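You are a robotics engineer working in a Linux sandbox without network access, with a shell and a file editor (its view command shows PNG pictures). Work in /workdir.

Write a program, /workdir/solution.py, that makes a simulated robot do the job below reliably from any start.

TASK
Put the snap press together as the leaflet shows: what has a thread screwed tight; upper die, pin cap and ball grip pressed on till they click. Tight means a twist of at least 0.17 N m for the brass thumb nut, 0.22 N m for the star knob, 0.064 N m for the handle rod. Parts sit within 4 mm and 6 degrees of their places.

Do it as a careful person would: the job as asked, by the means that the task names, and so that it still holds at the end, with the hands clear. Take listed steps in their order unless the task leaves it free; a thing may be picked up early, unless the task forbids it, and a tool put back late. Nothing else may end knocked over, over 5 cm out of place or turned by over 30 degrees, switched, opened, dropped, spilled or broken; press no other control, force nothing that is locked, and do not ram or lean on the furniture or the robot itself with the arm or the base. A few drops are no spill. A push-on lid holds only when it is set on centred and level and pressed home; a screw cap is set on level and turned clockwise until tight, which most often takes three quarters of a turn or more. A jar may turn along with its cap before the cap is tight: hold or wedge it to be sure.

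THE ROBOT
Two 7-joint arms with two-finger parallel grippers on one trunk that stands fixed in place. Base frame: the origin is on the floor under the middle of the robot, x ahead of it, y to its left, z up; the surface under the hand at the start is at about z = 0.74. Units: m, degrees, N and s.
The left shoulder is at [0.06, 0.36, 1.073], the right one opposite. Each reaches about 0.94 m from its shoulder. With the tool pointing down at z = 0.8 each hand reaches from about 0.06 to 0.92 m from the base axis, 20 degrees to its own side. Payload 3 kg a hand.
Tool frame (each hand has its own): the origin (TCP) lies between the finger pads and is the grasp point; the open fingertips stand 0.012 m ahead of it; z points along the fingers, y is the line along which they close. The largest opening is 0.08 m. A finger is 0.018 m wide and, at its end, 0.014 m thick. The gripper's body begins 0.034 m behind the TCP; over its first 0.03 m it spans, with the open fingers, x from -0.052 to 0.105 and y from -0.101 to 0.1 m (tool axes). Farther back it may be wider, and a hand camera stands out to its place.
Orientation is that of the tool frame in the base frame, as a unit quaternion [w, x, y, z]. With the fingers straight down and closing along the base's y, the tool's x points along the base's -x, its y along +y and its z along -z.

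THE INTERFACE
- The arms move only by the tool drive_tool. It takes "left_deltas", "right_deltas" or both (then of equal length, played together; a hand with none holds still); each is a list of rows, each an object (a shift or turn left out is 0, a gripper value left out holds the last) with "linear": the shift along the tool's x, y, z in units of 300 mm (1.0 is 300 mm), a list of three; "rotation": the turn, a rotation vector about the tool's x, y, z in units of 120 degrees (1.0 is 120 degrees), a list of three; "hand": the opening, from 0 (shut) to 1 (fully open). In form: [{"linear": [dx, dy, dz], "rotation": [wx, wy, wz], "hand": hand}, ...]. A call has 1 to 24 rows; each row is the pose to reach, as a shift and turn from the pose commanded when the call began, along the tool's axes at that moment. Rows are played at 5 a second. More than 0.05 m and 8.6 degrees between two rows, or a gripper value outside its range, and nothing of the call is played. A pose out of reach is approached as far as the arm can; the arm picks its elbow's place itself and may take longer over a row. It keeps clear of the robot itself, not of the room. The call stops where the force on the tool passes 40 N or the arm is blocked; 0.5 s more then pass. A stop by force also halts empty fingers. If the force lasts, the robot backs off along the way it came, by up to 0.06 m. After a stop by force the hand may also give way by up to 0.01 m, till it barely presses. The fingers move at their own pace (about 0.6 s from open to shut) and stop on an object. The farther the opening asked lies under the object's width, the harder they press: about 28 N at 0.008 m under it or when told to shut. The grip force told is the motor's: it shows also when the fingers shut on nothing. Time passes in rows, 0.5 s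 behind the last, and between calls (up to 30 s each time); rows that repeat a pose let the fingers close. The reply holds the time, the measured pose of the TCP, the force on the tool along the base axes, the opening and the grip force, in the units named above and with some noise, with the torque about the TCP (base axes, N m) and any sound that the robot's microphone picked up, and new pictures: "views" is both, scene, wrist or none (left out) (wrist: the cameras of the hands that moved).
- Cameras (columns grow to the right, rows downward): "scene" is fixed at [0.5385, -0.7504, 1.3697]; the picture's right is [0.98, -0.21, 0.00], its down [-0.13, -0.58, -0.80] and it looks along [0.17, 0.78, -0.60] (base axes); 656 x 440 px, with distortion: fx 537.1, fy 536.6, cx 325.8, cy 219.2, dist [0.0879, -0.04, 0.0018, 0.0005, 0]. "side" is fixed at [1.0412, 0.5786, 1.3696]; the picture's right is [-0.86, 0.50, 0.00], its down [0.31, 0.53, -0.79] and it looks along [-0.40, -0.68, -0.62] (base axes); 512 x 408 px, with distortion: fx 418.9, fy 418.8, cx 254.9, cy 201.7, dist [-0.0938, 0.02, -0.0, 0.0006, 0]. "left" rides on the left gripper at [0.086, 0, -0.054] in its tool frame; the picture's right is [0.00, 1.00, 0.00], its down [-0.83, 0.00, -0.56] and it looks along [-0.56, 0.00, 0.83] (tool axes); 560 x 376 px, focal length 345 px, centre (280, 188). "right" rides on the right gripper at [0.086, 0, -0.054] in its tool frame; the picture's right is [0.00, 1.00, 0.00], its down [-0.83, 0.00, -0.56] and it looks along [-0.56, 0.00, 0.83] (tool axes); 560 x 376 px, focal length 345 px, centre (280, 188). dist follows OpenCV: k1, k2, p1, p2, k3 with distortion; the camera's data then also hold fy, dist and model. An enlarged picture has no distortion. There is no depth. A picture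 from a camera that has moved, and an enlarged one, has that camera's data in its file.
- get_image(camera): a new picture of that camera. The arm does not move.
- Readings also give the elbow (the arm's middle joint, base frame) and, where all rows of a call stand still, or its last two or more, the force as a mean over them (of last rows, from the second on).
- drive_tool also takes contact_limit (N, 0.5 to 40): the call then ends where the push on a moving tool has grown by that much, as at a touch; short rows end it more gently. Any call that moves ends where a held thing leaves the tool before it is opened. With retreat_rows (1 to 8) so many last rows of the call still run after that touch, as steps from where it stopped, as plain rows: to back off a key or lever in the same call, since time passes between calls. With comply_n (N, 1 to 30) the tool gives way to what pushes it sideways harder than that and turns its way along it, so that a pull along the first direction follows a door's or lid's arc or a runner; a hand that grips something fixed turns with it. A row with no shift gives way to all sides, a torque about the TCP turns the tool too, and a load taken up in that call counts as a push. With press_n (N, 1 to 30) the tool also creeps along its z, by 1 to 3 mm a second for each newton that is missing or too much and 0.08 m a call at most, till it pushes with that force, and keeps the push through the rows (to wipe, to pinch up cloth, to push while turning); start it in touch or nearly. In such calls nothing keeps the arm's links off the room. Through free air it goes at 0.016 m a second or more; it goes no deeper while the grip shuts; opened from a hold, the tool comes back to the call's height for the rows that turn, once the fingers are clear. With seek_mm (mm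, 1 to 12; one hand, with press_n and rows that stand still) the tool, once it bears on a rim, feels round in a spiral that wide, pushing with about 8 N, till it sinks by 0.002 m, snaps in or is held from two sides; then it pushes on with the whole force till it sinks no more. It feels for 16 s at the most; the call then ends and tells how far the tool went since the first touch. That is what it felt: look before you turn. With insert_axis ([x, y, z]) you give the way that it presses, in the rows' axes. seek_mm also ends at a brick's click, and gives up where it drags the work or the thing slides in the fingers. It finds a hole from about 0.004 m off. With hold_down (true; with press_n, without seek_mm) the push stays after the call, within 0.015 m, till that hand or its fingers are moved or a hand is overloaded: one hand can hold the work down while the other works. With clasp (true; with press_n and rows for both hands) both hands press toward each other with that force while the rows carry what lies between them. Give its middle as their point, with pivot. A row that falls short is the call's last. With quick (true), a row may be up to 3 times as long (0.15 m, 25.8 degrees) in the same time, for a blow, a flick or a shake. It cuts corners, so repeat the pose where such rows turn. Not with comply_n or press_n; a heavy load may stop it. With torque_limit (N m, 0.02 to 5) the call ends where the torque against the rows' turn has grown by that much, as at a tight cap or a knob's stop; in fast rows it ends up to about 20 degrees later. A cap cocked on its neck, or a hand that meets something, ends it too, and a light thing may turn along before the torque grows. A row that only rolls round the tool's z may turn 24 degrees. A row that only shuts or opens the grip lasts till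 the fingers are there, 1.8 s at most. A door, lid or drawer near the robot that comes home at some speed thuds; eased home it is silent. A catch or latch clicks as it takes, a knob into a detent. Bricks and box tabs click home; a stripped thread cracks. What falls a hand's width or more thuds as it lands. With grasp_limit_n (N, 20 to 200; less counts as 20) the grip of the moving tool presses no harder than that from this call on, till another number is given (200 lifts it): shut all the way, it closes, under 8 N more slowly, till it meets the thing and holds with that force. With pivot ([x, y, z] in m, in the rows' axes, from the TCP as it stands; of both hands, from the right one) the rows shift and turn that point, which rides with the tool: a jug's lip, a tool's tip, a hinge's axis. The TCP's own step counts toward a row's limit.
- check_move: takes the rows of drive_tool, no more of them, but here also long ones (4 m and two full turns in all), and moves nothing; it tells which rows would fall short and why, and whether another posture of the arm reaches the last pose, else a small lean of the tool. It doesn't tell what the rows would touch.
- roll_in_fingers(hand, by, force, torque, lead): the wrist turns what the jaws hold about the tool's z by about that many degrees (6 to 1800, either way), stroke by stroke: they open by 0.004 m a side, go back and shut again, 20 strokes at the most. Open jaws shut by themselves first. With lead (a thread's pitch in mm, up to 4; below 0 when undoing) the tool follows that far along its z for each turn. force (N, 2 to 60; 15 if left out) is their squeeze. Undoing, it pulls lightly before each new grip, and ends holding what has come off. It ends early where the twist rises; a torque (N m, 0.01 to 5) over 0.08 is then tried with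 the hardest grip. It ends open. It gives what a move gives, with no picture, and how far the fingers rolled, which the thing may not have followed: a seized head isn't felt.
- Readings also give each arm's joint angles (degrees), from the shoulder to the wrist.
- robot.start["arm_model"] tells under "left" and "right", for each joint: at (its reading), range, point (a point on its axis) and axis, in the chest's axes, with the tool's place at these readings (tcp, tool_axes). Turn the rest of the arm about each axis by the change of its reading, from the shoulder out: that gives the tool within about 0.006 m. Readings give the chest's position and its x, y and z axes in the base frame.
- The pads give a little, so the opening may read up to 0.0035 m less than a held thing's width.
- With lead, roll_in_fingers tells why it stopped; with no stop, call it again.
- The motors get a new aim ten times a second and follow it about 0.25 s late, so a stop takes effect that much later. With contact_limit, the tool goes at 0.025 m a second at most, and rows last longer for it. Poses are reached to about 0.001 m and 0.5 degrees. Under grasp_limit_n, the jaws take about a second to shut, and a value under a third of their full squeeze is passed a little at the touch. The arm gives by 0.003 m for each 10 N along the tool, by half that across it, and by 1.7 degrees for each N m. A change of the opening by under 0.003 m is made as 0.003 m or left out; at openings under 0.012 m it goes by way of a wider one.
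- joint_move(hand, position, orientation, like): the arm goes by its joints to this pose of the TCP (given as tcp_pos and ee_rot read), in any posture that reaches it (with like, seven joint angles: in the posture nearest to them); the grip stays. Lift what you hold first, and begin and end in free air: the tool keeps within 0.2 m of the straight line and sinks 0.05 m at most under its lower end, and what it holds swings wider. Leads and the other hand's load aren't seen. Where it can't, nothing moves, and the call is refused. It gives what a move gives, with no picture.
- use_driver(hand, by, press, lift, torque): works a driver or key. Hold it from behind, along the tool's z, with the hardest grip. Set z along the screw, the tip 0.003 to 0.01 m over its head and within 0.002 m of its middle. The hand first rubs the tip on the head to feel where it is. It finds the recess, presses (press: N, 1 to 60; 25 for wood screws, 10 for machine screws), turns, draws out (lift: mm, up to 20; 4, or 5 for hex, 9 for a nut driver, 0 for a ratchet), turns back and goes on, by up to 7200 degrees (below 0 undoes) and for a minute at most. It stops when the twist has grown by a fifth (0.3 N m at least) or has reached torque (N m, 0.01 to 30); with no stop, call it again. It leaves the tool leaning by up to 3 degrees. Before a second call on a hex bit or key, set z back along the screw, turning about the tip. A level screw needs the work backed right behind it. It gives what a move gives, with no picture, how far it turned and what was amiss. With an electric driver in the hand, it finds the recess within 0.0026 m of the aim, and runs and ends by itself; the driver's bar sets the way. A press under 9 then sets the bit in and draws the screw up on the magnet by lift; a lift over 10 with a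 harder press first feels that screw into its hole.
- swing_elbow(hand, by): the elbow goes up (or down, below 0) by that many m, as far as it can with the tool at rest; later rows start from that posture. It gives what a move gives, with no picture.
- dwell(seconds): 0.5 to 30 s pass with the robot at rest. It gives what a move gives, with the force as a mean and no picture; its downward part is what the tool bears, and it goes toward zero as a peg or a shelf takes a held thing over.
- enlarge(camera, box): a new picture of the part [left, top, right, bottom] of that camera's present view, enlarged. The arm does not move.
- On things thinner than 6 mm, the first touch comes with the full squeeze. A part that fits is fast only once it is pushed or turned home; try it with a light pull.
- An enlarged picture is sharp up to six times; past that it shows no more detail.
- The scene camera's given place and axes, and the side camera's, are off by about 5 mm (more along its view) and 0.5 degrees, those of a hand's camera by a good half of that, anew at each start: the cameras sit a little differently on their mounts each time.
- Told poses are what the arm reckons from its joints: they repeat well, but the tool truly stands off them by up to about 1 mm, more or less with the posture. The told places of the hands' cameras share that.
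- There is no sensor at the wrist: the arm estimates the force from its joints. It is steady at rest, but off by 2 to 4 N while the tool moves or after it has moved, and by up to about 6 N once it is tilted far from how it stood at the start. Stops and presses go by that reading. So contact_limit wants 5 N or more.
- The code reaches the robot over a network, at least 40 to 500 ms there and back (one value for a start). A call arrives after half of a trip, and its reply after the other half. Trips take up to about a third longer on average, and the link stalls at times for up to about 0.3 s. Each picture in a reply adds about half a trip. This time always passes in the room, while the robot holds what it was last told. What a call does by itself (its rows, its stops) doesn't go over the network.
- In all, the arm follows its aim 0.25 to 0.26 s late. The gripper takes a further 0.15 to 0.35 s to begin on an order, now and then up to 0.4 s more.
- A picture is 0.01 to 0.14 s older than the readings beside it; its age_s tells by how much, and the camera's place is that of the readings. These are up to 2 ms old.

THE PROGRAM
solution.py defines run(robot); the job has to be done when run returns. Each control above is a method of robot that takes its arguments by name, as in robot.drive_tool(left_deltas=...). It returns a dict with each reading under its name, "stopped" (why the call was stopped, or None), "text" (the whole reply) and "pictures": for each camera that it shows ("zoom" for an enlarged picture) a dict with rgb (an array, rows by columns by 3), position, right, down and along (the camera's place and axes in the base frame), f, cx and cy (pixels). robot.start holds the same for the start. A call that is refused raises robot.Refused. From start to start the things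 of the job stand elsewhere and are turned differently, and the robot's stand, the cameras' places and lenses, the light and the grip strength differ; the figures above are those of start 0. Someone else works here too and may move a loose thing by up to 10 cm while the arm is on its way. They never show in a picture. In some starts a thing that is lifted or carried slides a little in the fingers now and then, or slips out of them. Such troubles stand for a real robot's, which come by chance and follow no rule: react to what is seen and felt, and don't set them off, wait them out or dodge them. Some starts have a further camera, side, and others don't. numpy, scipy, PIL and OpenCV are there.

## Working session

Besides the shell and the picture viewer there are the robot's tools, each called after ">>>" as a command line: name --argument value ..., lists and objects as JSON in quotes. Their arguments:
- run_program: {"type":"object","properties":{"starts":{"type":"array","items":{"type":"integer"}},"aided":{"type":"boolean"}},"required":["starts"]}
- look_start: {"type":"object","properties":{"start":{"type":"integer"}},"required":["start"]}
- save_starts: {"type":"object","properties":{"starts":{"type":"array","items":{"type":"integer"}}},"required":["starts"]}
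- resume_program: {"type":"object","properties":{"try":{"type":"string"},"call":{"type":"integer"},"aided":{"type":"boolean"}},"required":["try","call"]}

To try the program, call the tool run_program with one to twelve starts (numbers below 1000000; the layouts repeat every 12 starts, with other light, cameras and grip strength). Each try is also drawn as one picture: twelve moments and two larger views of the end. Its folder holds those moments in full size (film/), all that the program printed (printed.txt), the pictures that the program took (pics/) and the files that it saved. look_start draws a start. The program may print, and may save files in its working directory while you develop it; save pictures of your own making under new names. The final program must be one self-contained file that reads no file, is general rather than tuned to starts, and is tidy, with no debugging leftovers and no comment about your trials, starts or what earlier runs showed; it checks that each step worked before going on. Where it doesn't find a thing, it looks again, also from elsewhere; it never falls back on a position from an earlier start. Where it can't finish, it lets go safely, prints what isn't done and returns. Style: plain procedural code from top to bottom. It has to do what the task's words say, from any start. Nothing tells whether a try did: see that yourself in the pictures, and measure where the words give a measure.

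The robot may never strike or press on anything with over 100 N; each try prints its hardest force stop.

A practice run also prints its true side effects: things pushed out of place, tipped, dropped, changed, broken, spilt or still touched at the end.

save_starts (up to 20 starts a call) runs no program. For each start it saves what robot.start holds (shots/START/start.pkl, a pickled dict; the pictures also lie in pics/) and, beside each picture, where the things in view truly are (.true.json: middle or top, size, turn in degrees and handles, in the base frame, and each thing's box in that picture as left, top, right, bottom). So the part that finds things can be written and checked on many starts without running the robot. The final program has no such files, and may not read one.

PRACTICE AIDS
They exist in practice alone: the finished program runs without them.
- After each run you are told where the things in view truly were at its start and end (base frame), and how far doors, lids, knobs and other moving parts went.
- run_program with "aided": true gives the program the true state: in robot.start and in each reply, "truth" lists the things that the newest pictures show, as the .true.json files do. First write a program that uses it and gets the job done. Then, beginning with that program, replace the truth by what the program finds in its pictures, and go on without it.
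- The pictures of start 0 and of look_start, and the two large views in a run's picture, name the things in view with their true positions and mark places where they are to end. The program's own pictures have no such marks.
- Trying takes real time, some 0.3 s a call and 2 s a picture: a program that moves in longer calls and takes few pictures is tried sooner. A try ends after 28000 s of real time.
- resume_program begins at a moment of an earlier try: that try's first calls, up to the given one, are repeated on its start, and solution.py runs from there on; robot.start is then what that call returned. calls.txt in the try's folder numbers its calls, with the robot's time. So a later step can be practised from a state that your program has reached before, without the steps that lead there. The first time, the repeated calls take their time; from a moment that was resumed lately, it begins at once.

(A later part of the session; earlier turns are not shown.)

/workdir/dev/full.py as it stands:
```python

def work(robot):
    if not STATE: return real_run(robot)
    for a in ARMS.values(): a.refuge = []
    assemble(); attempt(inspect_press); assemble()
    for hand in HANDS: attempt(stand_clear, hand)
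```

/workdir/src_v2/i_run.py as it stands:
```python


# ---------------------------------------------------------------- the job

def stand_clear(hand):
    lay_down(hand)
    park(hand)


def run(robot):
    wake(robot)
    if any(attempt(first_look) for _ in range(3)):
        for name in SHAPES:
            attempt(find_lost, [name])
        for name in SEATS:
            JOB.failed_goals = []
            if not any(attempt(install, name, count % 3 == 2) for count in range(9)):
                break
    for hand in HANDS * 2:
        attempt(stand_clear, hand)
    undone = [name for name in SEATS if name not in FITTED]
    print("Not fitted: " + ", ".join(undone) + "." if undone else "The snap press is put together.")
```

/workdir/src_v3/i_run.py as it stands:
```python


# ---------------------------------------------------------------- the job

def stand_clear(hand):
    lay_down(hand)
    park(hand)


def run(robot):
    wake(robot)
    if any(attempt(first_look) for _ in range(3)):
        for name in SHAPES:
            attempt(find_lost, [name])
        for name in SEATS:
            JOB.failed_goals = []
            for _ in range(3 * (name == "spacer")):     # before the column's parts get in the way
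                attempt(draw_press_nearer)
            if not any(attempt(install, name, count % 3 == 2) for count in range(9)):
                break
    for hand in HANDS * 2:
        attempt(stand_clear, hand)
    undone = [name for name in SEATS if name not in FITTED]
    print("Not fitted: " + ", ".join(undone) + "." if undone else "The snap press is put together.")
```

```bash
cd /workdir; dev/build.sh dev/full.py; cat src/a_geom.py src/b_parts.py src/d_arm.py
```

```text
"""Assembles the hand snap press in the order of its leaflet.

Lengths are in mm, angles in degrees, poses are 4 x 4 matrices in the robot's base frame.
Parts are found by fitting their drawn outlines to the pictures of the hand cameras.
"""
import functools
import heapq
import itertools
from types import SimpleNamespace

import cv2
import numpy as np
from scipy.spatial import ConvexHull
from scipy.spatial.transform import Rotation

# ---------------------------------------------------------------- poses

X, Y, Z = np.eye(3)


def shift(x=0.0, y=0.0, z=0.0):
    pose = np.eye(4)
    pose[:3, 3] = x, y, z
    return pose


def turn(x=0.0, y=0.0, z=0.0):
    pose = np.eye(4)
    pose[:3, :3] = cv2.Rodrigues(np.radians([x, y, z]))[0]
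    return pose


def inv(pose):
    back = np.eye(4)
    back[:3, :3] = pose[:3, :3].T
    back[:3, 3] = -pose[:3, 3] @ pose[:3, :3]
    return back


def apply(pose, points):
    return np.asarray(points, float) @ pose[:3, :3].T + pose[:3, 3]


def rotvec(pose):
    return np.degrees(cv2.Rodrigues(pose[:3, :3])[0][:, 0])


def norm(vectors):
    return np.sqrt(np.vecdot(vectors, vectors))


def unit(vectors):
    return vectors / np.maximum(norm(vectors), 1e-12)[..., None]


def cross(a, b):
    return np.array([a[1] * b[2] - a[2] * b[1], a[2] * b[0] - a[0] * b[2], a[0] * b[1] - a[1] * b[0]])


def wrap(angle, period=360):
    return (angle + period / 2) % period - period / 2


def ramp(values, none, full):
    return np.minimum(np.maximum((values - none) / (full - none), 0), 1)


def yaw_of(pose):
    return np.degrees(np.arctan2(pose[1, 0], pose[0, 0]))


def angle_between(a, b):
    return np.degrees(np.arctan2(norm(cross(a, b)), np.dot(a, b)))


def placed(pose, position):
    """The same orientation at another position."""
    moved = pose.copy()
    moved[:3, 3] = position
    return moved


def swing(a, b):
    """The least turn that takes direction a to direction b."""
    return turn(*(unit(cross(a, b)) * angle_between(a, b)))


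def blend(a, b, share):
    return placed(a @ turn(*(rotvec(inv(a) @ b) * share)), a[:3, 3] + (b[:3, 3] - a[:3, 3]) * share)


# ---------------------------------------------------------------- shapes
# A shape is a union of convex pieces, plus rims (of holes) drawn on their faces.

def circle(radius, z, sides=40):
    angles = np.arange(sides) * 2 * np.pi / sides
    return np.c_[radius * np.cos(angles), radius * np.sin(angles), np.full(sides, float(z))]


def square(half, z):
    return np.array([[half, half, z], [-half, half, z], [-half, -half, z], [half, -half, z]], float)


def lathe(*profile, section=circle):
    """Corners of the convex piece with the given (radius, height) sections."""
    return np.vstack([section(radius, z) for radius, z in profile])


def box(xs, ys, zs):
    return np.array(list(itertools.product(xs, ys, zs)), float)


def rounded(xs, ys, radii, z, inset=0.0):
    """A rectangle with round corners; radii go anticlockwise from the +x +y corner."""
    corners = []
    for k, (x, y) in enumerate([(1, 1), (0, 1), (0, 0), (1, 0)]):
        arc = np.radians(np.linspace(90 * k, 90 * k + 90, 7))
        middle = xs[x] + (1 - 2 * x) * radii[k], ys[y] + (1 - 2 * y) * radii[k], z
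        corners.append(middle + (radii[k] - inset) * np.c_[np.cos(arc), np.sin(arc), 0 * arc])
    return np.vstack(corners)


def along_edges(starts, ends, spacing):
    """Points spread evenly along edges, and the edge that each lies on."""
    counts = np.maximum(1, np.round(norm(ends - starts) / spacing)).astype(int)
    edge = np.repeat(np.arange(len(starts)), counts)
    share = (np.arange(len(edge)) - np.repeat(np.cumsum(counts) - counts, counts) + 0.5) / counts[edge]
    return starts[edge] + (ends - starts)[edge] * share[:, None], edge, (norm(ends - starts) / counts)[edge]


def depth_outside(shape, points):
    """About how far each point (in the shape's frame) lies outside it; below 0 is inside."""
    return np.min([(planes[:, :3] @ np.atleast_2d(points).T + planes[:, 3:]).max(0) for planes in shape.planes], axis=0)


def make_shape(pieces, rims=(), spacing=1.0):
    """pieces: (tone, corners); rims: (closed line, normal of the face that it lies on)."""
    shape = SimpleNamespace(tones=[tone for tone, _ in pieces], corners=[c for _, c in pieces], planes=[])
    edges = []
    for corners in shape.corners:
        hull = ConvexHull(corners)
        shape.planes.append(hull.equations[np.unique(hull.equations.round(4), axis=0, return_index=True)[1]])
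        normals = hull.equations[:, :3]
        for k in range(3):
            other = hull.neighbors[:, k]
            real = (other > np.arange(len(other))) & ((normals * normals[other]).sum(1) < 0.99999)
            ends = [corners[hull.simplices[real, (k + i) % 3]] for i in (1, 2)]
            edges.append(np.stack(ends + [normals[real], normals[other[real]]], 1))
    solid_edges = sum(len(e) for e in edges)
    for line, normal in rims:
        edges.append(np.stack([line, np.roll(line, 1, 0), 0 * line + normal, 0 * line + normal], 1))
    starts, ends, side_a, side_b = np.vstack(edges).transpose(1, 0, 2)
    points, edge, length = along_edges(starts, ends, spacing)
    tangent, side_a, side_b = unit(ends - starts)[edge], side_a[edge], side_b[edge]
    rim = edge >= solid_edges
    sharp = rim | ((side_a * side_b).sum(1) < np.cos(np.radians(33)))
    around = [np.cos(a) * side_a + np.sin(a) * np.cross(tangent, side_a) for a in np.radians(np.arange(15, 360, 30))]
    filled = sum(depth_outside(shape, points + 0.1 * way) < 0 for way in around)
    keep = rim | ((filled < 12) & ~(sharp & (filled == 6)))     # neither buried nor a flush seam
    shape.points, shape.tangent, shape.length = points[keep], tangent[keep], length[keep]
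    shape.side_a, shape.side_b, shape.sharp = side_a[keep], side_b[keep], sharp[keep]
    every = np.vstack(shape.corners)
    shape.low, shape.high = every.min(0), every.max(0)
    shape.middle = (shape.low + shape.high) / 2
    shape.radius = norm(every - shape.middle).max()
    shape.feelers = shape.points[np.unique((shape.points / 2.5).round(), axis=0, return_index=True)[1]]
    return shape


def gap(these, those, limit):
    """About the least distance between two lists of (shape, pose) bodies, up to a limit."""
    if not those:
        return limit
    mine, others = (np.array([[*apply(pose, shape.middle), shape.radius] for shape, pose in side]) for side in (these, those))
    apart = norm(mine[:, None, :3] - others[:, :3]) - mine[:, 3:] - others[:, 3]
    for i, j in zip(*np.nonzero(apart < limit)):
        for (shape, pose), (other, other_pose) in (these[i], those[j]), (those[j], these[i]):
            relative = inv(pose) @ other_pose
            reach = shape.high - shape.middle + limit
            if (abs(apply(relative, other.middle) - shape.middle) > reach + abs(relative[:3, :3]) @ (other.high - other.middle)).any():
                break
            points = relative[:3, :3] @ other.feelers.T + relative[:3, 3:]
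            points = points.T[(abs(points - shape.middle[:, None]) < reach[:, None]).all(0)]
            if len(points):
                limit = max(0.0, min(limit, depth_outside(shape, points).min()))
        if limit <= 0:
            break
    return limit


# ---------------------------------------------------------------- the kit
# Each part's frame: origin in the end that goes in first, z pointing out of its seat, x toward the press's back.

SIDEWAYS = turn(x=90)
RAM_X, COLUMN_X, STUD_X, STUD_Y = -45.0, 50.0, -13.0, 52.0      # on the base
HEAD_X, PIVOT_X, PIVOT_Z = 3.0, -9.1, 82.2                      # the head on the base; the pivot in the head
LEVER_HOLE_X, LEVER_STUD_X = 21.95, -9.9


def peg(radius, bottom, top, low_chamfer=0.0, chamfer=0.0):
    profile = [(radius - low_chamfer, bottom), (radius, bottom + low_chamfer),
               (radius, top - chamfer), (radius - chamfer, top)]
    return lathe(*dict.fromkeys(profile))


def cross_holes(x, half_width, z, radius):
    return [(apply(shift(x, s * half_width, z) @ SIDEWAYS, circle(radius, 0)), s * Y) for s in (-1, 1)]


def make_base():
    fillet = [(3, 0)] + [(16.5 + 3.3 * np.sin(a), 3.3 - 3.3 * np.cos(a)) for a in np.radians([0, 22, 45, 68, 90])]
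    plate = np.vstack([rounded((-85, 85), (-85, 85), [14] * 4, z, inset) for z, inset in fillet])
    return make_shape(
        [("green", plate), ("black", peg(40, 0, 3)), ("green", peg(17.8, 19.8, 30.8) + RAM_X * X),
         ("green", lathe((24, 19.8), (18, 62.8), section=square) + COLUMN_X * X),
         ("steel", lathe((10, 62.8), (10, 131.8), (8, 133.9), section=square) + COLUMN_X * X),
         ("steel", peg(3.85, 133.9, 155.7, chamfer=1) + COLUMN_X * X)]
        + [("steel", peg(2.85, 19.8, 41.6, chamfer=0.8) + (STUD_X, y, 0)) for y in (-STUD_Y, STUD_Y)],
        [(circle(9.8, 30.8) + RAM_X * X, Z), (box((-79.6, -68.4), (-35.1, 35.1), (19.8,))[[0, 1, 3, 2]], Z)], 2)


def make_head():
    nose, across = (RAM_X - HEAD_X) * X, (-17.95, 17.95)
    neck = np.vstack([box((-22.9,), across, (0, 34.8)), box((-38,), (-12, 12), (0, 34.8))])
    pieces = [box((-22.9, 65), across, (0, 34.8)), neck, peg(17.9, 0, 34.8) + nose, peg(15.65, 34.8, 37.7) + nose,
              box((-22.9, 3.8), across, (34.8, 69.5)), box((3.8, 7.8), (-17.7, 17.7), (34.8, 87.6)),
              box((-22.9, 3.8), (8.7, 17.95), (69.5, 94.7)), box((-22.9, 3.8), (-17.95, -8.7), (69.5, 94.7))]
    rims = [(circle(13.3, 37.7) + nose, Z), (square(10.15, 34.8) + (COLUMN_X - HEAD_X) * X, Z)]
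    return make_shape([("green", p) for p in pieces], rims + cross_holes(PIVOT_X, 17.95, PIVOT_Z, 4.25), 1.2)


def make_lever():
    body = np.vstack([apply(SIDEWAYS, rounded((-33.9, 33.9), (0, 23.9), [6, 8.1, 3.8, 6], y)) for y in (-7.95, 7.95)])
    return make_shape([("black", body), ("steel", peg(3.95, 23.9, 35.7, chamfer=0.95) + LEVER_STUD_X * X)],
                      cross_holes(LEVER_HOLE_X, 7.95, 11.95, 4.3))


def make_knob():
    arc = np.radians(np.arange(-30, 31, 7.5))
    edge = np.vstack([[0, 0], (15.85 + 1.05 * np.cos(6 * arc))[:, None] * np.c_[np.cos(arc), np.sin(arc)]])
    lobe = np.vstack([np.c_[edge, np.full(len(edge), z)] for z in (9.1, 20.8)])
    return turned("black", peg(8.9, 0, 9.1), *(apply(turn(z=a), lobe) for a in range(0, 360, 60)), below=5.4, above=4.05)


def turned(tone, *pieces, below=0.0, above=0.0):
    """A lathe-turned part, with the radii of the bores in its ends."""
    ends = (below, 0, -Z), (above, pieces[-1][:, 2].max(), Z)
    return make_shape([(tone, p) for p in pieces], [(circle(r, z), normal) for r, z, normal in ends if r], 0.7)


SHAPES = {
    "base": make_base(), "head": make_head(), "lever": make_lever(), "knob": make_knob(),
    "leaflet": make_shape([("paper", np.vstack([box((0, 6), (-210, 210), (0,)), box((145,), (-210, 210), (266,))]))],
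                          spacing=4),
    "rack": make_shape([("wood", box((-22, 22), (-95, 95), (0, 25.8)))], spacing=2),
    "fence": make_shape([("steel", box((-10.9, 10.9), (-69.9, 69.9), (0, 9.9)))],
                        [(circle(3.45, 9.9) + y * Y, Z) for y in (-STUD_Y, STUD_Y)]),
    "spacer": make_shape([("black", lathe((14, 0), (14, 35), section=square))],
                         [(square(11.45, 35), Z), (square(11.45, 0), -Z)]),
    "spring": turned("steel", lathe((10.5, 1), (11.2, 1.3), (11.5, 2), (11.5, 22), (11.2, 22.7), (10.5, 23))),
    "holder": turned("steel", peg(9.4, 0, 11), peg(14.85, 11, 20.9), below=4.3, above=5.45),
    "nut": turned("brass", peg(7.35, 0, 5.1), peg(12.15, 5.1, 13.85), below=4.2, above=3.25),
    "collar": turned("steel", peg(16.4, 0, 7.85), below=5.4, above=5.4),
    "cap": turned("black", peg(7.8, 0, 13.95), below=5.25),
    "ram": turned("steel", peg(12.45, 69.9, 79.9, chamfer=1), peg(7.97, 0, 69.9, low_chamfer=1.3), below=4.65),
    "ball": turned("red", lathe(*[(15.87 * np.cos(a), 13 + 15.87 * np.sin(a)) for a in np.radians(range(-55, 90, 8))]),
                   below=5.2),
    "lower die": turned("black", peg(3.95, 0, 9, low_chamfer=1), peg(8.15, 9, 20.95)),
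    "upper die": turned("brass", peg(3.48, 0, 10, low_chamfer=1), peg(6.47, 10, 24, chamfer=2),
                        lathe((2, 24), (1.2, 26))),
    "pin": turned("steel", peg(3.98, 0, 45.85, low_chamfer=1.8), peg(7.97, 45.85, 55.85, chamfer=1)),
    "rod": turned("steel", peg(6.96, 0, 64.4), peg(3.95, 64.4, 76.8, chamfer=1), below=5.2),
}
SHAPES["first nut"] = SHAPES["second nut"] = SHAPES.pop("nut")
KEYED = {"head": 360, "fence": 180, "lever": 360, "spacer": 90}       # the least turn after which a part fits again
PERIODS = KEYED | {"leaflet": 360, "base": 360, "rack": 360, "knob": 60}    # and after which a thing looks the same
FAINT = ("spring", "first nut", "second nut", "rack", "leaflet")           # these show less of their drawn outline
LAID_OUT = {name: np.eye(4) for name in SHAPES} | {"ram": shift(z=79.9) @ turn(y=180)}
TIPPED = {"holder": (0, 63.6, 90, 180), "first nut": (0, 46.7, 90, 180), "second nut": (0, 46.7, 90, 180),
          "knob": (0, 55, 90, 180), "lower die": (0, 90, 180), "upper die": (0, 90), "cap": (0, 90, 180),
          "ram": (86.3, 180), "pin": (84.8, 180), "ball": (0, 60, 90, 120, 150, 180), "rod": (0, 90), "spring": (0, 90),
          "spacer": (0, 90), "collar": (0, 90), "head": (0, 90, -90), "lever": (0, 90, -90)}   # how a part may land
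RACKED = {"lower die": shift(0, 70, 17), "upper die": shift(0, 25, 16), "pin": shift(0, -20, 4), "rod": shift(0, -70, 4)}

# The hand in its tool frame; the finger is the +y one, shut.
FINGERTIP, PAD_MIDDLE = 12.0, 3.3
PAD = apply(SIDEWAYS, rounded((-8.52, 8.52), (-5.33, FINGERTIP), [3.9, 3.9, 0, 0], 0))
FINGER = make_shape(
    [("black", np.vstack([PAD, PAD + 9.38 * Y])), ("steel", np.vstack([PAD + 9.53 * Y, PAD + 14.34 * Y])),
     ("steel", np.vstack([box((-8.52, 8.52), (8.14, 14.34), (-5.33,)), box((-10.3, 10.3), (17.4, 28.5), (-23,))])),
     ("steel", box((-10.5, 10.5), (12.5, 28.5), (-34, -23)))], spacing=0.5)
HAND = make_shape(
    [("steel", np.vstack([box((-20, 20), (-102, 102), (-34, -100)), circle(32, -108, 12)])),
     ("black", box((-52, -20), (-22, 22), (-86, -42))),
     ("black", apply(shift(95, 0, -65) @ turn(y=-34), box((-14, 14), (-17, 17), (-13, 13)))),
     ("black", np.vstack([box((28,), (-8, 8), (-103, -90)), box((85,), (-8, 8), (-78, -64))])),
     ("steel", box((-25, 25), (-100, 100), (-150, -100))),
     ("steel", np.vstack([circle(48, z, 12) for z in (-108, -270)]))], spacing=4)
# The forearm: origin in the wrist, z toward the elbow, y along the wrist's hinge toward the side that bulges.
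FOREARM = make_shape(
    [("steel", apply(SIDEWAYS, np.vstack([circle(50, 56, 12), circle(50, -110, 12), circle(40, -131, 12)]))),
     ("steel", np.vstack([circle(35, 0, 12) + 95 * Y, circle(58, 200, 12)])),
     ("steel", np.vstack([circle(58, z, 12) for z in (200, 330)]))], spacing=12)


def fingers(tool, width):
    return [(FINGER, tool @ turn(z=a) @ shift(y=width / 2)) for a in (0, 180)]


# ---------------------------------------------------------------- moving the arms

HANDS = ("left", "right")
SIDE = {"left": 1, "right": -1}
OTHER = {"left": "right", "right": "left"}
DOWN = turn(y=180)
CAMERA = shift(86.2, 0, -54.35) @ turn(y=-34.2) @ turn(z=90)    # where it is told to be on the tool
MOUNT = {}      # hand -> the camera's true pose in its told one
ARMS = {}       # hand -> readings, and the commanded pose as aim
POSES = {}      # name -> where the thing was last seen or put
FITTED = ["base"]   # what belongs to the press by now
FAST = set()    # what has clicked or is tight
LOST = set()    # what has to be looked for again
JOB = SimpleNamespace(table=740.0, in_rack=list(RACKED), heard="", last_goal=None, failed_goals=[])


class Trouble(Exception):
    """A step did not work."""


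def lost(name, reason):
    LOST.update([name] + ["rack"] * (name in JOB.in_rack))
    return Trouble(f"the {name} {reason}")


def forget_load(hand):
    """Notes that the hand's load is no longer held; gives its name."""
    arm = ARMS[hand]
    name, arm.holds = arm.holds, None
    if name not in FITTED:
        POSES[name] = arm.pose @ arm.grip
    return name


def read(reply):
    JOB.heard += str(reply.get("heard") or "")
    for hand, arm in ARMS.items():
        if hand + "_tcp_pos" in reply:
            arm.pose = shift(*(1000 * np.array(reply[hand + "_tcp_pos"]) + arm.bias))
            arm.pose[:3, :3] = Rotation.from_quat(np.roll(reply[hand + "_ee_rot"], -1)).as_matrix()
            arm.width = 1000 * reply[hand + "_gripper_width"]
            arm.force, arm.joints = np.array(reply[hand + "_force"]), list(reply[hand + "_joint angles"])
    return reply


def told_pose(picture):
    pose = shift(*(1000 * np.asarray(picture["position"])))
    pose[:3, :3] = Rotation.from_matrix(np.c_[picture["right"], picture["down"], picture["along"]]).as_matrix()
    return pose


def wake(robot):
    JOB.robot = robot
    for hand in HANDS:
        picture = robot.start["pictures"][hand]
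        tool = told_pose(picture) @ inv(CAMERA)
        shoulder = np.add(robot.start["chest position"], robot.start["arm_model"][hand]["point"][0])
        ARMS[hand] = SimpleNamespace(bias=tool[:3, 3] - 1000 * np.array(robot.start[hand + "_tcp_pos"]),
                                     aim=tool, doubt=0.0, shoulder=1000 * shoulder, holds=None, grip=None,
                                     planned=None, opening=80.0, refuge=[],
                                     f=picture["f"], size=np.array(picture["rgb"].shape[1::-1]))
        MOUNT[hand] = np.eye(4)
    read(robot.start)


def as_rows(hand, path):
    rows, turned = [], np.zeros(3)
    for step in inv(ARMS[hand].aim) @ path:
        either = np.array([rotvec(step), rotvec(step) - 360 * unit(rotvec(step))])
        turned = either[norm(either - turned).argmin()]
        rows.append({"linear": (step[:3, 3] / 300).tolist(), "rotation": (turned / 120).tolist()})
    return rows


def play(poses, openings=None, **options):
    """One call of drive_tool: poses maps a hand to its rows' poses, openings (one a row) go to the first hand."""
    rows = {hand + "_deltas": as_rows(hand, path) for hand, path in poses.items()}
    for row, opening in zip(next(iter(rows.values())), openings or []):
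        row["hand"] = float(np.clip(opening / 80, 0, 1))
    reply = read(JOB.robot.drive_tool(**rows, **options))
    for hand, path in poses.items():
        arm = ARMS[hand]
        if "on the row's line" in reply["text"]:
            line = unit(path[-1][:3, 3] - arm.aim[:3, 3])
            arm.aim, arm.doubt = shift(*(line * (line @ (arm.pose - arm.aim)[:3, 3]))) @ arm.aim, arm.doubt + 0.5
        elif reply["stopped"] or "press_n" in options:
            arm.aim, arm.doubt = arm.pose, 5.0
        else:
            arm.aim = path[-1]
    for hand, arm in ARMS.items():
        if arm.holds and (arm.width < arm.planned.width / 3 or f"({hand} hand): the held thing left" in reply["text"]):
            JOB.last_goal = None
            raise lost(forget_load(hand), "slipped out of the fingers")
    return reply


def settle(hand):
    """In free air the tool is at its aim but for friction, so its reading mends an aim that a stop left in doubt."""
    arm = ARMS[hand]
    arm.doubt = (arm.doubt + 0.03) / (arm.doubt + 1.03)
    arm.aim = blend(arm.aim, arm.pose, arm.doubt)


def rows_along(start, waypoints, pace):
    """Poses through the waypoints, at most pace apart, that start and end softly and keep to sharp corners."""
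    corners = [start, *waypoints]
    shifts = np.diff([pose[:3, 3] for pose in corners], axis=0)
    turns = np.array([norm(rotvec(inv(a) @ b)) for a, b in zip(corners, corners[1:])])
    clock = np.r_[0, np.cumsum(np.maximum(norm(shifts) / pace, turns / 8.3) + 1e-6)]
    moving = np.flatnonzero(norm(shifts) > 0.01)
    stops = [0, *(clock[k] for j, k in zip(moving, moving[1:]) if angle_between(shifts[j], shifts[k]) > 35), clock[-1]]
    poses = []
    for begin, end in zip(stops, stops[1:]):
        soft = int(end - begin > 0.6 and pace > 8)
        weights = np.cumsum([0.5] * soft + [1] * max(1 - soft, int(np.ceil(end - begin - 0.9 * soft))) + [0.4] * soft)
        for moment in begin + (end - begin) * weights / weights[-1]:
            k = min(np.searchsorted(clock, moment), len(clock) - 1)
            poses.append(blend(corners[k - 1], corners[k], ramp(moment, clock[k - 1], clock[k])))
    return poses


def move_both(routes, opening=None, pace=45.0, rest=0, **options):
    """Moves hands along their routes together, then rests for some rows; stops at the first stop."""
    paths = {hand: rows_along(ARMS[hand].aim, route, pace) for hand, route in routes.items()}
    count = max(map(len, paths.values())) + rest
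    for first in range(0, count, 24):
        rows = range(first, min(first + 24, count))
        reply = play({hand: [path[min(k, len(path) - 1)] for k in rows] for hand, path in paths.items()},
                     None if opening is None else [opening] * len(rows), **options)
        if reply["stopped"]:
            break
    return reply


def move(hand, *route, **options):
    return move_both({hand: route}, **options)


def blank_view(hand):
    """The geometry of the hand camera's whole picture."""
    return SimpleNamespace(hand=hand, told=ARMS[hand].pose @ CAMERA, f=ARMS[hand].f, centre=ARMS[hand].size / 2)


def view_of(hand, picture):
    told, other = told_pose(picture), ARMS[OTHER[hand]]
    view = SimpleNamespace(hand=hand, told=told, tool=told @ inv(CAMERA), width=ARMS[hand].width, f=picture["f"],
                           centre=np.array([picture["cx"], picture["cy"]]) - 0.5)
    view.blockers = fingers(view.tool, view.width) + fingers(other.pose, other.width) + [(HAND, other.pose)]
    prepare(view, picture["rgb"])
    return view


def photograph(hand, points=None):
    """A new view from the hand's camera, enlarged round the given points."""
    if points is None:
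        return view_of(hand, JOB.robot.get_image(camera=hand)["pictures"][hand])
    size = ARMS[hand].size
    pixels = np.clip(project(blank_view(hand), points), 0, size)
    half = size / 2 * np.clip((np.ptp(pixels, axis=0) / size).max(), 1 / 6, 1)
    middle = np.clip((pixels.min(0) + pixels.max(0)) / 2, half, size - half)
    frame = np.round(np.r_[middle - half, middle + half]).astype(int).tolist()
    return view_of(hand, JOB.robot.enlarge(camera=hand, box=frame)["pictures"]["zoom"])
```

```bash
cd /workdir; cat src/h_work.py src/i_run.py
```

```text
# ---------------------------------------------------------------- handling parts

def close_in(hand, goal, way, distances):
    """Nears a pose against the way in steps."""
    for distance in distances:
        reply = move(hand, shift(*(unit(way) * distance)) @ goal, pace=5, contact_limit=15)
        note("close_in", distance, ARMS[hand].pose[:3, 3] - ARMS[hand].aim[:3, 3], rotvec(ARMS[hand].pose @ inv(goal)), ARMS[hand].force)
        if reply["stopped"]:
            raise Trouble(f"the {hand} hand was stopped on its way in")
        settle(hand)


def advance(hand, way, distance, pace, limit):
    return move(hand, shift(*(-unit(way) * distance)) @ ARMS[hand].aim, pace=pace, contact_limit=limit)


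def set_opening(hand, opening):
    move(hand, ARMS[hand].aim, opening=opening)


def withdraw(hand, way, pace=15):
    ARMS[hand].refuge = [shift(*way) @ ARMS[hand].aim]
    if move(hand, *ARMS[hand].refuge, pace=pace, rest=1)["stopped"]:
        raise Trouble(f"the {hand} hand was stopped on its way out")
    settle(hand)


def grasp(hand, name, grip, tool, way):
    """Goes in to the tool's pose and shuts the hand on the part, which the pads centre and square."""
    arm = ARMS[hand]
    close_in(hand, tool, way, (30, 0))
    set_opening(hand, 0)
    note("gripped", arm.width, grip.width, arm.force)
    if not -4.5 < arm.width - grip.width < 2:
        raise Trouble(f"the grip on the {name} failed")
    arm.holds, arm.planned, arm.downs = name, grip, [-arm.pose[2, :3]]
    arm.grip = shift(*((inv(arm.pose) @ tool)[:3, 3] * (1, 0, 1))) @ grip.pose


def let_go(hand, way):
    forget_load(hand)
    set_opening(hand, ARMS[hand].width + 6.4)
    withdraw(hand, way)


def look_closely(hand, name):
    """Updates a loose part's pose from an enlarged picture; gives the change."""
    before = POSES[name]
    sights = sights_of(name, [photograph(hand, bounds(name, before, 7))])
    pose, seen = fit(sights, before, [3, 3, 0.3, 0, 0, 4 * (period_of(name, before) > 1)])
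    note("take", name, seen, six(pose), six(pose) - six(before))
    if seen < (0.3 if name in FAINT else 0.35):
        raise lost(name, "is not where it was")
    POSES[name] = pose
    return pose @ inv(before)


def take(hand, name, grip):
    """Looks closely at a loose part, grips it and lifts it clear of what it rests on or in."""
    tool = best_pose(hand, name, grip, POSES[name])[1]
    if tool is None:
        raise Trouble(f"the {name} cannot be gripped as planned")
    park(OTHER[hand])
    travel(hand, tool, way_up(tool), opening=grip.width + 9)
    tool, pose = look_closely(hand, name) @ tool, POSES[name]
    lift = (ground(name, pose[:3, 3]) + 15 - lowest(SHAPES[name], pose)) * Z
    if short_of_seat(name) < SEATS[name][2] + 3:
        lift = pose[:3, 2] * (SEATS[name][2] + 7 - short_of_seat(name))
    LOST.add(name)      # a grip that fails may move it
    grasp(hand, name, grip, tool, way_up(tool))
    LOST.remove(name)
    if name in JOB.in_rack:
        JOB.in_rack.remove(name)
    withdraw(hand, lift if lift[2] > -1 and norm(lift) > 4 else 15 * Z, pace=6)


def set_down(hand, pose):
    name = ARMS[hand].holds
    tool = best_pose(hand, name, present_grip(hand), pose, step=5)[1]
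    if tool is None:
        raise Trouble(f"the {name} cannot be set down as it is held")
    travel(hand, tool, 15 * Z)
    advance(hand, Z, 18, 1.5, 6)
    let_go(hand, way_up(tool))
    POSES[name] = grounded(name, POSES[name])


def lay_down(hand):
    """Lays whatever the hand holds on the table, any way up."""
    name = ARMS[hand].holds
    if name:
        poses = [spot @ turn(z=yaw) @ rest for spot in free_spots(name) for rest in rests(name) for yaw in range(0, 360, 45)]
        set_down(hand, min(poses, key=lambda pose: best_pose(hand, name, present_grip(hand), pose, step=5)[0]))


def hand_over(giver, grip):
    """Passes the held part, low over the table, to the other hand, which takes it in that grip."""
    arm, taker = ARMS[giver], OTHER[giver]
    name = arm.holds
    spots = list(itertools.product((560, 600, 640), (-200, -100, 0, 100, 200), (80, 120, 170, 240)))
    tools = best_meeting(giver, present_grip(giver), grip, spots, bodies(name))[1]
    if tools is None:
        raise Trouble(f"the {name} cannot be passed on as it is held")
    note("meet at", tools[0][:3, 3], tools[0][:3, 2], tools[1][:3, 2])
    on_part = inv(tools[0] @ arm.grip) @ tools[1]
    way = -45 * tools[1][:3, 2]
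    park(taker)
    travel(giver, tools[0])
    travel(taker, tools[1], way, opening=grip.width + 9)
    own = look_at_grip(giver)[0]
    part = bounds(name, arm.pose @ arm.grip, 4)
    view = photograph(taker, np.vstack([part, apply(arm.pose, box((-12, 12), (-32, 32), (-20, 14)))]))
    view.blockers = view.blockers[:2]
    members = [(SHAPES[name], arm.grip), *fingers(np.eye(4), arm.width)]
    there, seen = fit([(view, np.eye(4), members, [])], arm.pose, [1.5, 1.5, 1.5, 0.3, 0.3, 0.3])
    note("meeting", seen, six(inv(arm.pose) @ there))
    view.blockers += fingers(there, arm.width)
    sights = [(own, arm.pose, members_of(name), []), (view, there, members_of(name), [])]
    held, seen = fit(sights, arm.grip, [1, 0.2, 1, 0.2, 1, 0.2], pivot=PAD_MIDDLE * Z)
    note("both", seen, six(held @ inv(arm.grip)))
    grasp(taker, name, grip, there @ held @ on_part, way)
    let_go(giver, -45 * arm.aim[:3, 2])


def holder_of(name):
    return next((hand for hand in HANDS if ARMS[hand].holds == name), None)


def draw_clear(name):
    """Draws a part across the table with a fingertip."""
    hand, tool, pull = plan_drag(name)
    park(OTHER[hand])
    travel(hand, tool, 30 * Z, opening=80)
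    close_in(hand, look_closely(hand, name) @ tool, Z, [4])
    LOST.add(name)
    advance(hand, Z, 8, 1, 7)
    move(hand, shift(*(pull - 0.7 * Z)) @ ARMS[hand].aim, pace=3)
    note("dragged", ARMS[hand].force)
    POSES[name] = shift(*pull) @ POSES[name]
    withdraw(hand, 30 * Z)
    find_lost([name])


def carry(name, stages):
    for hand, target in stages:
        if not hand:
            set_down(holder_of(name), target)
        elif holder_of(name):
            hand_over(holder_of(name), target)
        else:
            take(hand, name, target)


def set_aside(name, spots):
    """Moves a loose part away from the spots; true if there is a way to do so."""
    find_lost([name])
    stages = plan_carry(name, away_from=spots)
    carry(name, stages or [])
    return bool(stages)


def loose_parts():
    return [name for name in SEATS if name in POSES and name not in FITTED + JOB.in_rack]


def make_way(name):
    """Sets aside a loose part that is in the way of this one, or else draws this one clear."""
    spots = [POSES[name][:2, 3], seat_of(name)[0][:2, 3]]
    blockers = []
    for other in [part for part in loose_parts() if part != name]:
        pose = POSES.pop(other)
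        to_part, to_seat = norm(spots - pose[:2, 3])
        if min(to_part, to_seat) < 130 + 3 * SHAPES[other].radius and plan_carry(name):
            blockers.append((0, other))
        elif to_part < 150:
            blockers.append((to_part, other))
        POSES[other] = pose
    if not any(set_aside(other, spots + [POSES[other][:2, 3]]) for _, other in sorted(blockers)):
        draw_clear(name)


def draw_press_nearer():
    """If the column is out of easy reach, hooks shut fingers behind a thumb nut and draws the press 20 mm nearer."""
    find_lost(["base"])
    base = POSES["base"]
    if min(norm((apply(base, COLUMN_X * X) - arm.shoulder)[:2]) for arm in ARMS.values()) < 833:
        return
    hand, tool, pull = plan_pull()
    for name in loose_parts():
        if gap([(SHAPES["base"], shift(*pull) @ base)], [(SHAPES[name], POSES[name])], 4) < 4:
            set_aside(name, [base[:2, 3]])
    park(OTHER[hand])
    travel(hand, tool, 35 * Z, opening=1)
    look_at_press(hand, tool[:3, 3], "fence")
    close_in(hand, POSES["base"] @ inv(base) @ tool, Z, [0])
    LOST.add("base")
    move(hand, shift(*(pull + 10 * unit(pull))) @ ARMS[hand].aim, pace=2)      # the arm gives a little
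    note("PULLED", ARMS[hand].force, ARMS[hand].pose[:3, 3] - tool[:3, 3])
    set_pose("base", shift(*(0.8 * pull)) @ POSES["base"])
    move(hand, shift(*(-2 * unit(pull))) @ ARMS[hand].pose, pace=3)
    withdraw(hand, 45 * Z)
    find_lost(["base"])


def fetch(name, regrip):
    """Gets the part into a hand in a grip that suits its seat; gives that hand."""
    for _ in range(4):
        stages = plan_carry(name, regrip)
        if stages is not None:
            carry(name, stages)
            return holder_of(name)
        if holder_of(name):
            break
        make_way(name)
    raise Trouble(f"there is no way to carry the {name}")


def take_hold(hand, name):
    """Grips a part that sits in the press by its head."""
    pose, (grip, tool, way) = POSES[name], best_hold(hand, name)
    if grip is None:
        raise Trouble(f"the {name} cannot be held in its place")
    note("hold", name, grip.lean, tool[:3, 2], tool[:3, 0])
    travel(hand, tool, way, opening=grip.width + 9)
    carrier = POSES[SEATS[name][0]]
    look_at_press(hand, apply(pose, grip.spot), name)
    grasp(hand, name, grip, POSES[SEATS[name][0]] @ inv(carrier) @ tool, way)


# ---------------------------------------------------------------- fitting parts

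def way_from_under(name, tool):
    """The level direction in which the hand leaves a seat under the head; zero for any other seat."""
    return -unit(tool[:3, 2] * (1, 1, 0)) * (name in DIES and "head" in FITTED)


def line_up(hand):
    """Brings the held part before its seat; gives the tool's pose for when it is home, and the way out."""
    arm = ARMS[hand]
    name = arm.holds
    seat, way = seat_of(name)
    depth = SEATS[name][2] - PROUD.get(name, 0)
    mouth = apply(seat, (COLUMN_X - HEAD_X) * X * (name == "head") + depth * Z)
    cost, tool = best_seating(hand, name, present_grip(hand), helpers(name), 5)
    if cost == np.inf:
        raise Trouble(f"the {name} cannot be put in place as it is held")
    note("seating", name, tool[:3, 2], tool[:3, 0])
    park(OTHER[hand])
    aside = 30 * way_from_under(name, tool)     # under the head the part would be out of the camera's sight
    travel(hand, tool, way + aside)
    if name in STEADIED:
        take_hold(OTHER[hand], SEATS[name][0])
        JOB.last_goal = hand, tool
    look_at_grip(hand, look_at_press(hand, mouth, name))
    seat, way = seat_of(name)
    home = aligned(name, seat, arm.pose @ arm.grip) @ inv(arm.grip)
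    if name == "upper die":     # with the ram lifted, the fingers pass well over the lower die
        advance(OTHER[hand], way, RAM_LIFT, 2, 15)
        home, way = shift(z=RAM_LIFT) @ home, way - 3 * Z
    if aside.any():
        close_in(hand, shift(*way) @ home, aside, [30])
    close_in(hand, home, way, (norm(way), depth + 2))
    arm.refuge = [shift(*way) @ home, shift(*(way + aside)) @ home]
    return home, way


def short_of(hand, home, way):
    return (ARMS[hand].pose[:3, 3] - home[:3, 3]) @ unit(way)


def slide_home(hand, home, way, end=-3.0, slack=2.5):
    """Slides the held part in against the way; where it catches, it is tried a little to each side."""
    arm, start = ARMS[hand], ARMS[hand].aim
    sideways = unit(cross(home[:3, 1], way))
    for a, b in (0, 0), (1, 0), (-1, 0), (0, 1), (0, -1):
        if a or b:
            move(hand, start, shift(*(1.3 * a * sideways + b * home[:3, 1])) @ start, pace=5, rest=1)
        for stop_at, pace in (short_of(hand, home, way) - 5, 1.2), (max(3, end), 3.5), (end, 1.0):
            if short_of(hand, home, way) > stop_at + 0.5:
                reply = advance(hand, way, short_of(hand, home, way) - stop_at, pace, 7)
                note("slide", arm.pose[:3, 3] - home[:3, 3], arm.force)
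                if reply["stopped"]:
                    break
        if short_of(hand, home, way) < slack:
            return
    raise Trouble(f"the {arm.holds} does not go in")


def screw_tight(hand):
    """Screws on the held part stroke by stroke, until the fingers slip on it and its twist is felt."""
    arm = ARMS[hand]
    grip, opening = arm.planned, max(arm.width, arm.planned.width - 1) + 8
    name = forget_load(hand)
    turns, twist = THREADS[name]
    stroke = best_stroke(hand, name, grip)[2]
    seat = aligned(name, seat_of(name, proud=False)[0], arm.pose @ grip.pose)
    proud = np.clip((inv(seat) @ POSES[name])[2, 3] + 1, 0, PROUD[name])

    def tool(spin, turned):
        height = np.clip(PROUD[name] * (1 - turned / 360 / turns), 0, proud)
        return seat @ shift(z=height) @ turn(z=-spin) @ inv(grip.pose)

    def twist_felt(turned):
        reply = play({hand: [tool(spin, turned) for spin in (0, 4, 8, 12)]}, [0] * 4, torque_limit=1.1 * twist)
        set_opening(hand, opening)
        move(hand, tool(0, turned))
        return bool(reply["stopped"])

    LOST.add(name)      # until it is known to be tight
    if norm(tool(0, 0)[:3, 3] - arm.pose[:3, 3]) > 2.5:
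        set_opening(hand, opening)
        move(hand, tool(0, 0), pace=3)
    arc = np.linspace(0, stroke, 2 + stroke // 21)
    for turned in range(0, int(360 * (turns + 4)), stroke):
        rows = [tool(spin, turned + spin) for spin in arc] + [tool(spin, turned + stroke) for spin in arc[::-1]]
        reply = play({hand: rows}, [0] * len(arc) + [opening] * len(arc), quick=True)
        note("~~stroke", turned, arm.pose[:3, 3] - arm.aim[:3, 3], TRUTH(reply, name))
        arm.refuge = [shift(z=35) @ arm.aim]
        if reply["stopped"]:
            raise Trouble(f"the hand was stopped while it turned the {name}")
        if turned > 360 * turns and all(twist_felt(turned) for _ in range(3)):
            note("tight", name, stroke, turned)
            POSES[name] = seat
            FAST.add(name)
            LOST.remove(name)
            withdraw(hand, 48 * Z)
            return
    raise Trouble(f"the {name} does not get tight")


def press_home(hand, home, way):
    """Pushes the held part on harder and harder until it clicks; a hand that steadies the carrier pushes back."""
    arm = ARMS[hand]
    JOB.heard = ""
    slide_home(hand, home, way, end=1, slack=6)
    shares = {hand: -0.5, OTHER[hand]: 0.5} if ARMS[OTHER[hand]].holds else {hand: -0.7}
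    starts = {pusher: ARMS[pusher].aim for pusher in shares}
    for depth in np.arange(1.5, 32, 1.5):
        reply = move_both({pusher: [shift(*(unit(way) * depth * shares[pusher])) @ starts[pusher]] for pusher in shares})
        note("PRESS", depth, arm.pose[:3, 3] - home[:3, 3], arm.force, ARMS[OTHER[hand]].force, TRUTH(reply, arm.holds))
        if "snap" in JOB.heard or reply["stopped"] or arm.force @ unit(way) > 30:
            break
    move_both({pusher: [starts[pusher]] for pusher in shares}, pace=3)
    note("eased", arm.pose[:3, 3] - home[:3, 3], arm.force)
    if "snap" not in JOB.heard:
        raise Trouble(f"the {arm.holds} does not click")
    FAST.add(arm.holds)


def put_on(name, regrip):
    """One attempt at fitting a part, from wherever it is."""
    FAST.discard(name)
    if name in THREADS and not holder_of(name) and short_of_seat(name) < PROUD[name] + 2:
        hand = min(HANDS, key=lambda hand: best_stroke(hand, name, grips_on(name)[0])[0])
        POSES[name] = along_seat(name)[0] @ shift(z=max(0, short_of_seat(name)))
        park(OTHER[hand])
        take_hold(hand, name)
    else:
        hand = fetch(name, regrip)
        home, way = line_up(hand)
        (press_home if name in SNAPS else slide_home)(hand, home, way)
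    if name in THREADS:
        screw_tight(hand)
    elif way_from_under(name, home).any():
        let_go(hand, 45 * way_from_under(name, home) + 4 * unit(way))
    else:
        let_go(hand, unit(way) * np.clip(norm(way), 35, 70))
    if name == "upper die":
        advance(OTHER[hand], Z, RAM_LIFT, 2, 15)
    if ARMS[OTHER[hand]].holds:
        let_go(OTHER[hand], -35 * unit(way))
        park(OTHER[hand])
    check_seated(hand, name)


def back_out():
    """After trouble: each hand lets go of all but a loose part and goes back to where it last hovered."""
    for hand in sorted(HANDS, key=lambda hand: ARMS[hand].holds in FITTED):
        arm = ARMS[hand]
        if arm.holds in FITTED:
            forget_load(hand)
        if arm.refuge:
            try:
                if not arm.holds:
                    set_opening(hand, max(arm.opening, arm.width + 4))
                move(hand, *arm.refuge, pace=6, rest=1)
                settle(hand)
            except Trouble as trouble:
                print(f"While backing out, {trouble}.")


def install(name, regrip):
    """Sees to it that the part is in its place."""
    for hand in HANDS:
        if ARMS[hand].holds != name:
            lay_down(hand)
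    find_lost(["base"] + ["rack"] * (name in RACKED) + [name])
    if holder_of(name) or short_of_seat(name) > 2.5 or name in {*THREADS, *SNAPS} - FAST:
        put_on(name, regrip)
    POSES[name] = along_seat(name)[0]
    FITTED.append(name)


def attempt(step, *arguments):
    """Runs a step and tells if it worked; if not, the hands back out."""
    try:
        step(*arguments)
        return True
    except (Trouble, JOB.robot.Refused) as trouble:
        print(f"Trouble: {trouble}.")
        note("TROUBLE", trouble)
        JOB.failed_goals += [JOB.last_goal] * bool(JOB.last_goal)
        back_out()
        return False


# ---------------------------------------------------------------- the job

def assemble():
    """Fits the missing parts in their order, as far as that works."""
    for name in SEATS:
        if name not in FITTED:
            JOB.failed_goals = []
            for _ in range(2 * (name == "spacer")):     # before the column's parts get in the way
                attempt(draw_press_nearer)
            if not any(attempt(install, name, count % 3 == 2) for count in range(9)):
                return


def stand_clear(hand):
    lay_down(hand)
    park(hand)


def run(robot):
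    wake(robot)
    if any(attempt(first_look) for _ in range(3)):
        for name in SHAPES:
            attempt(find_lost, [name])
        assemble()
        attempt(inspect_press)
        assemble()
    for hand in HANDS * 2:
        attempt(stand_clear, hand)
    undone = [name for name in SEATS if name not in FITTED]
    print("Not fitted: " + ", ".join(undone) + "." if undone else "The snap press is put together.")
```

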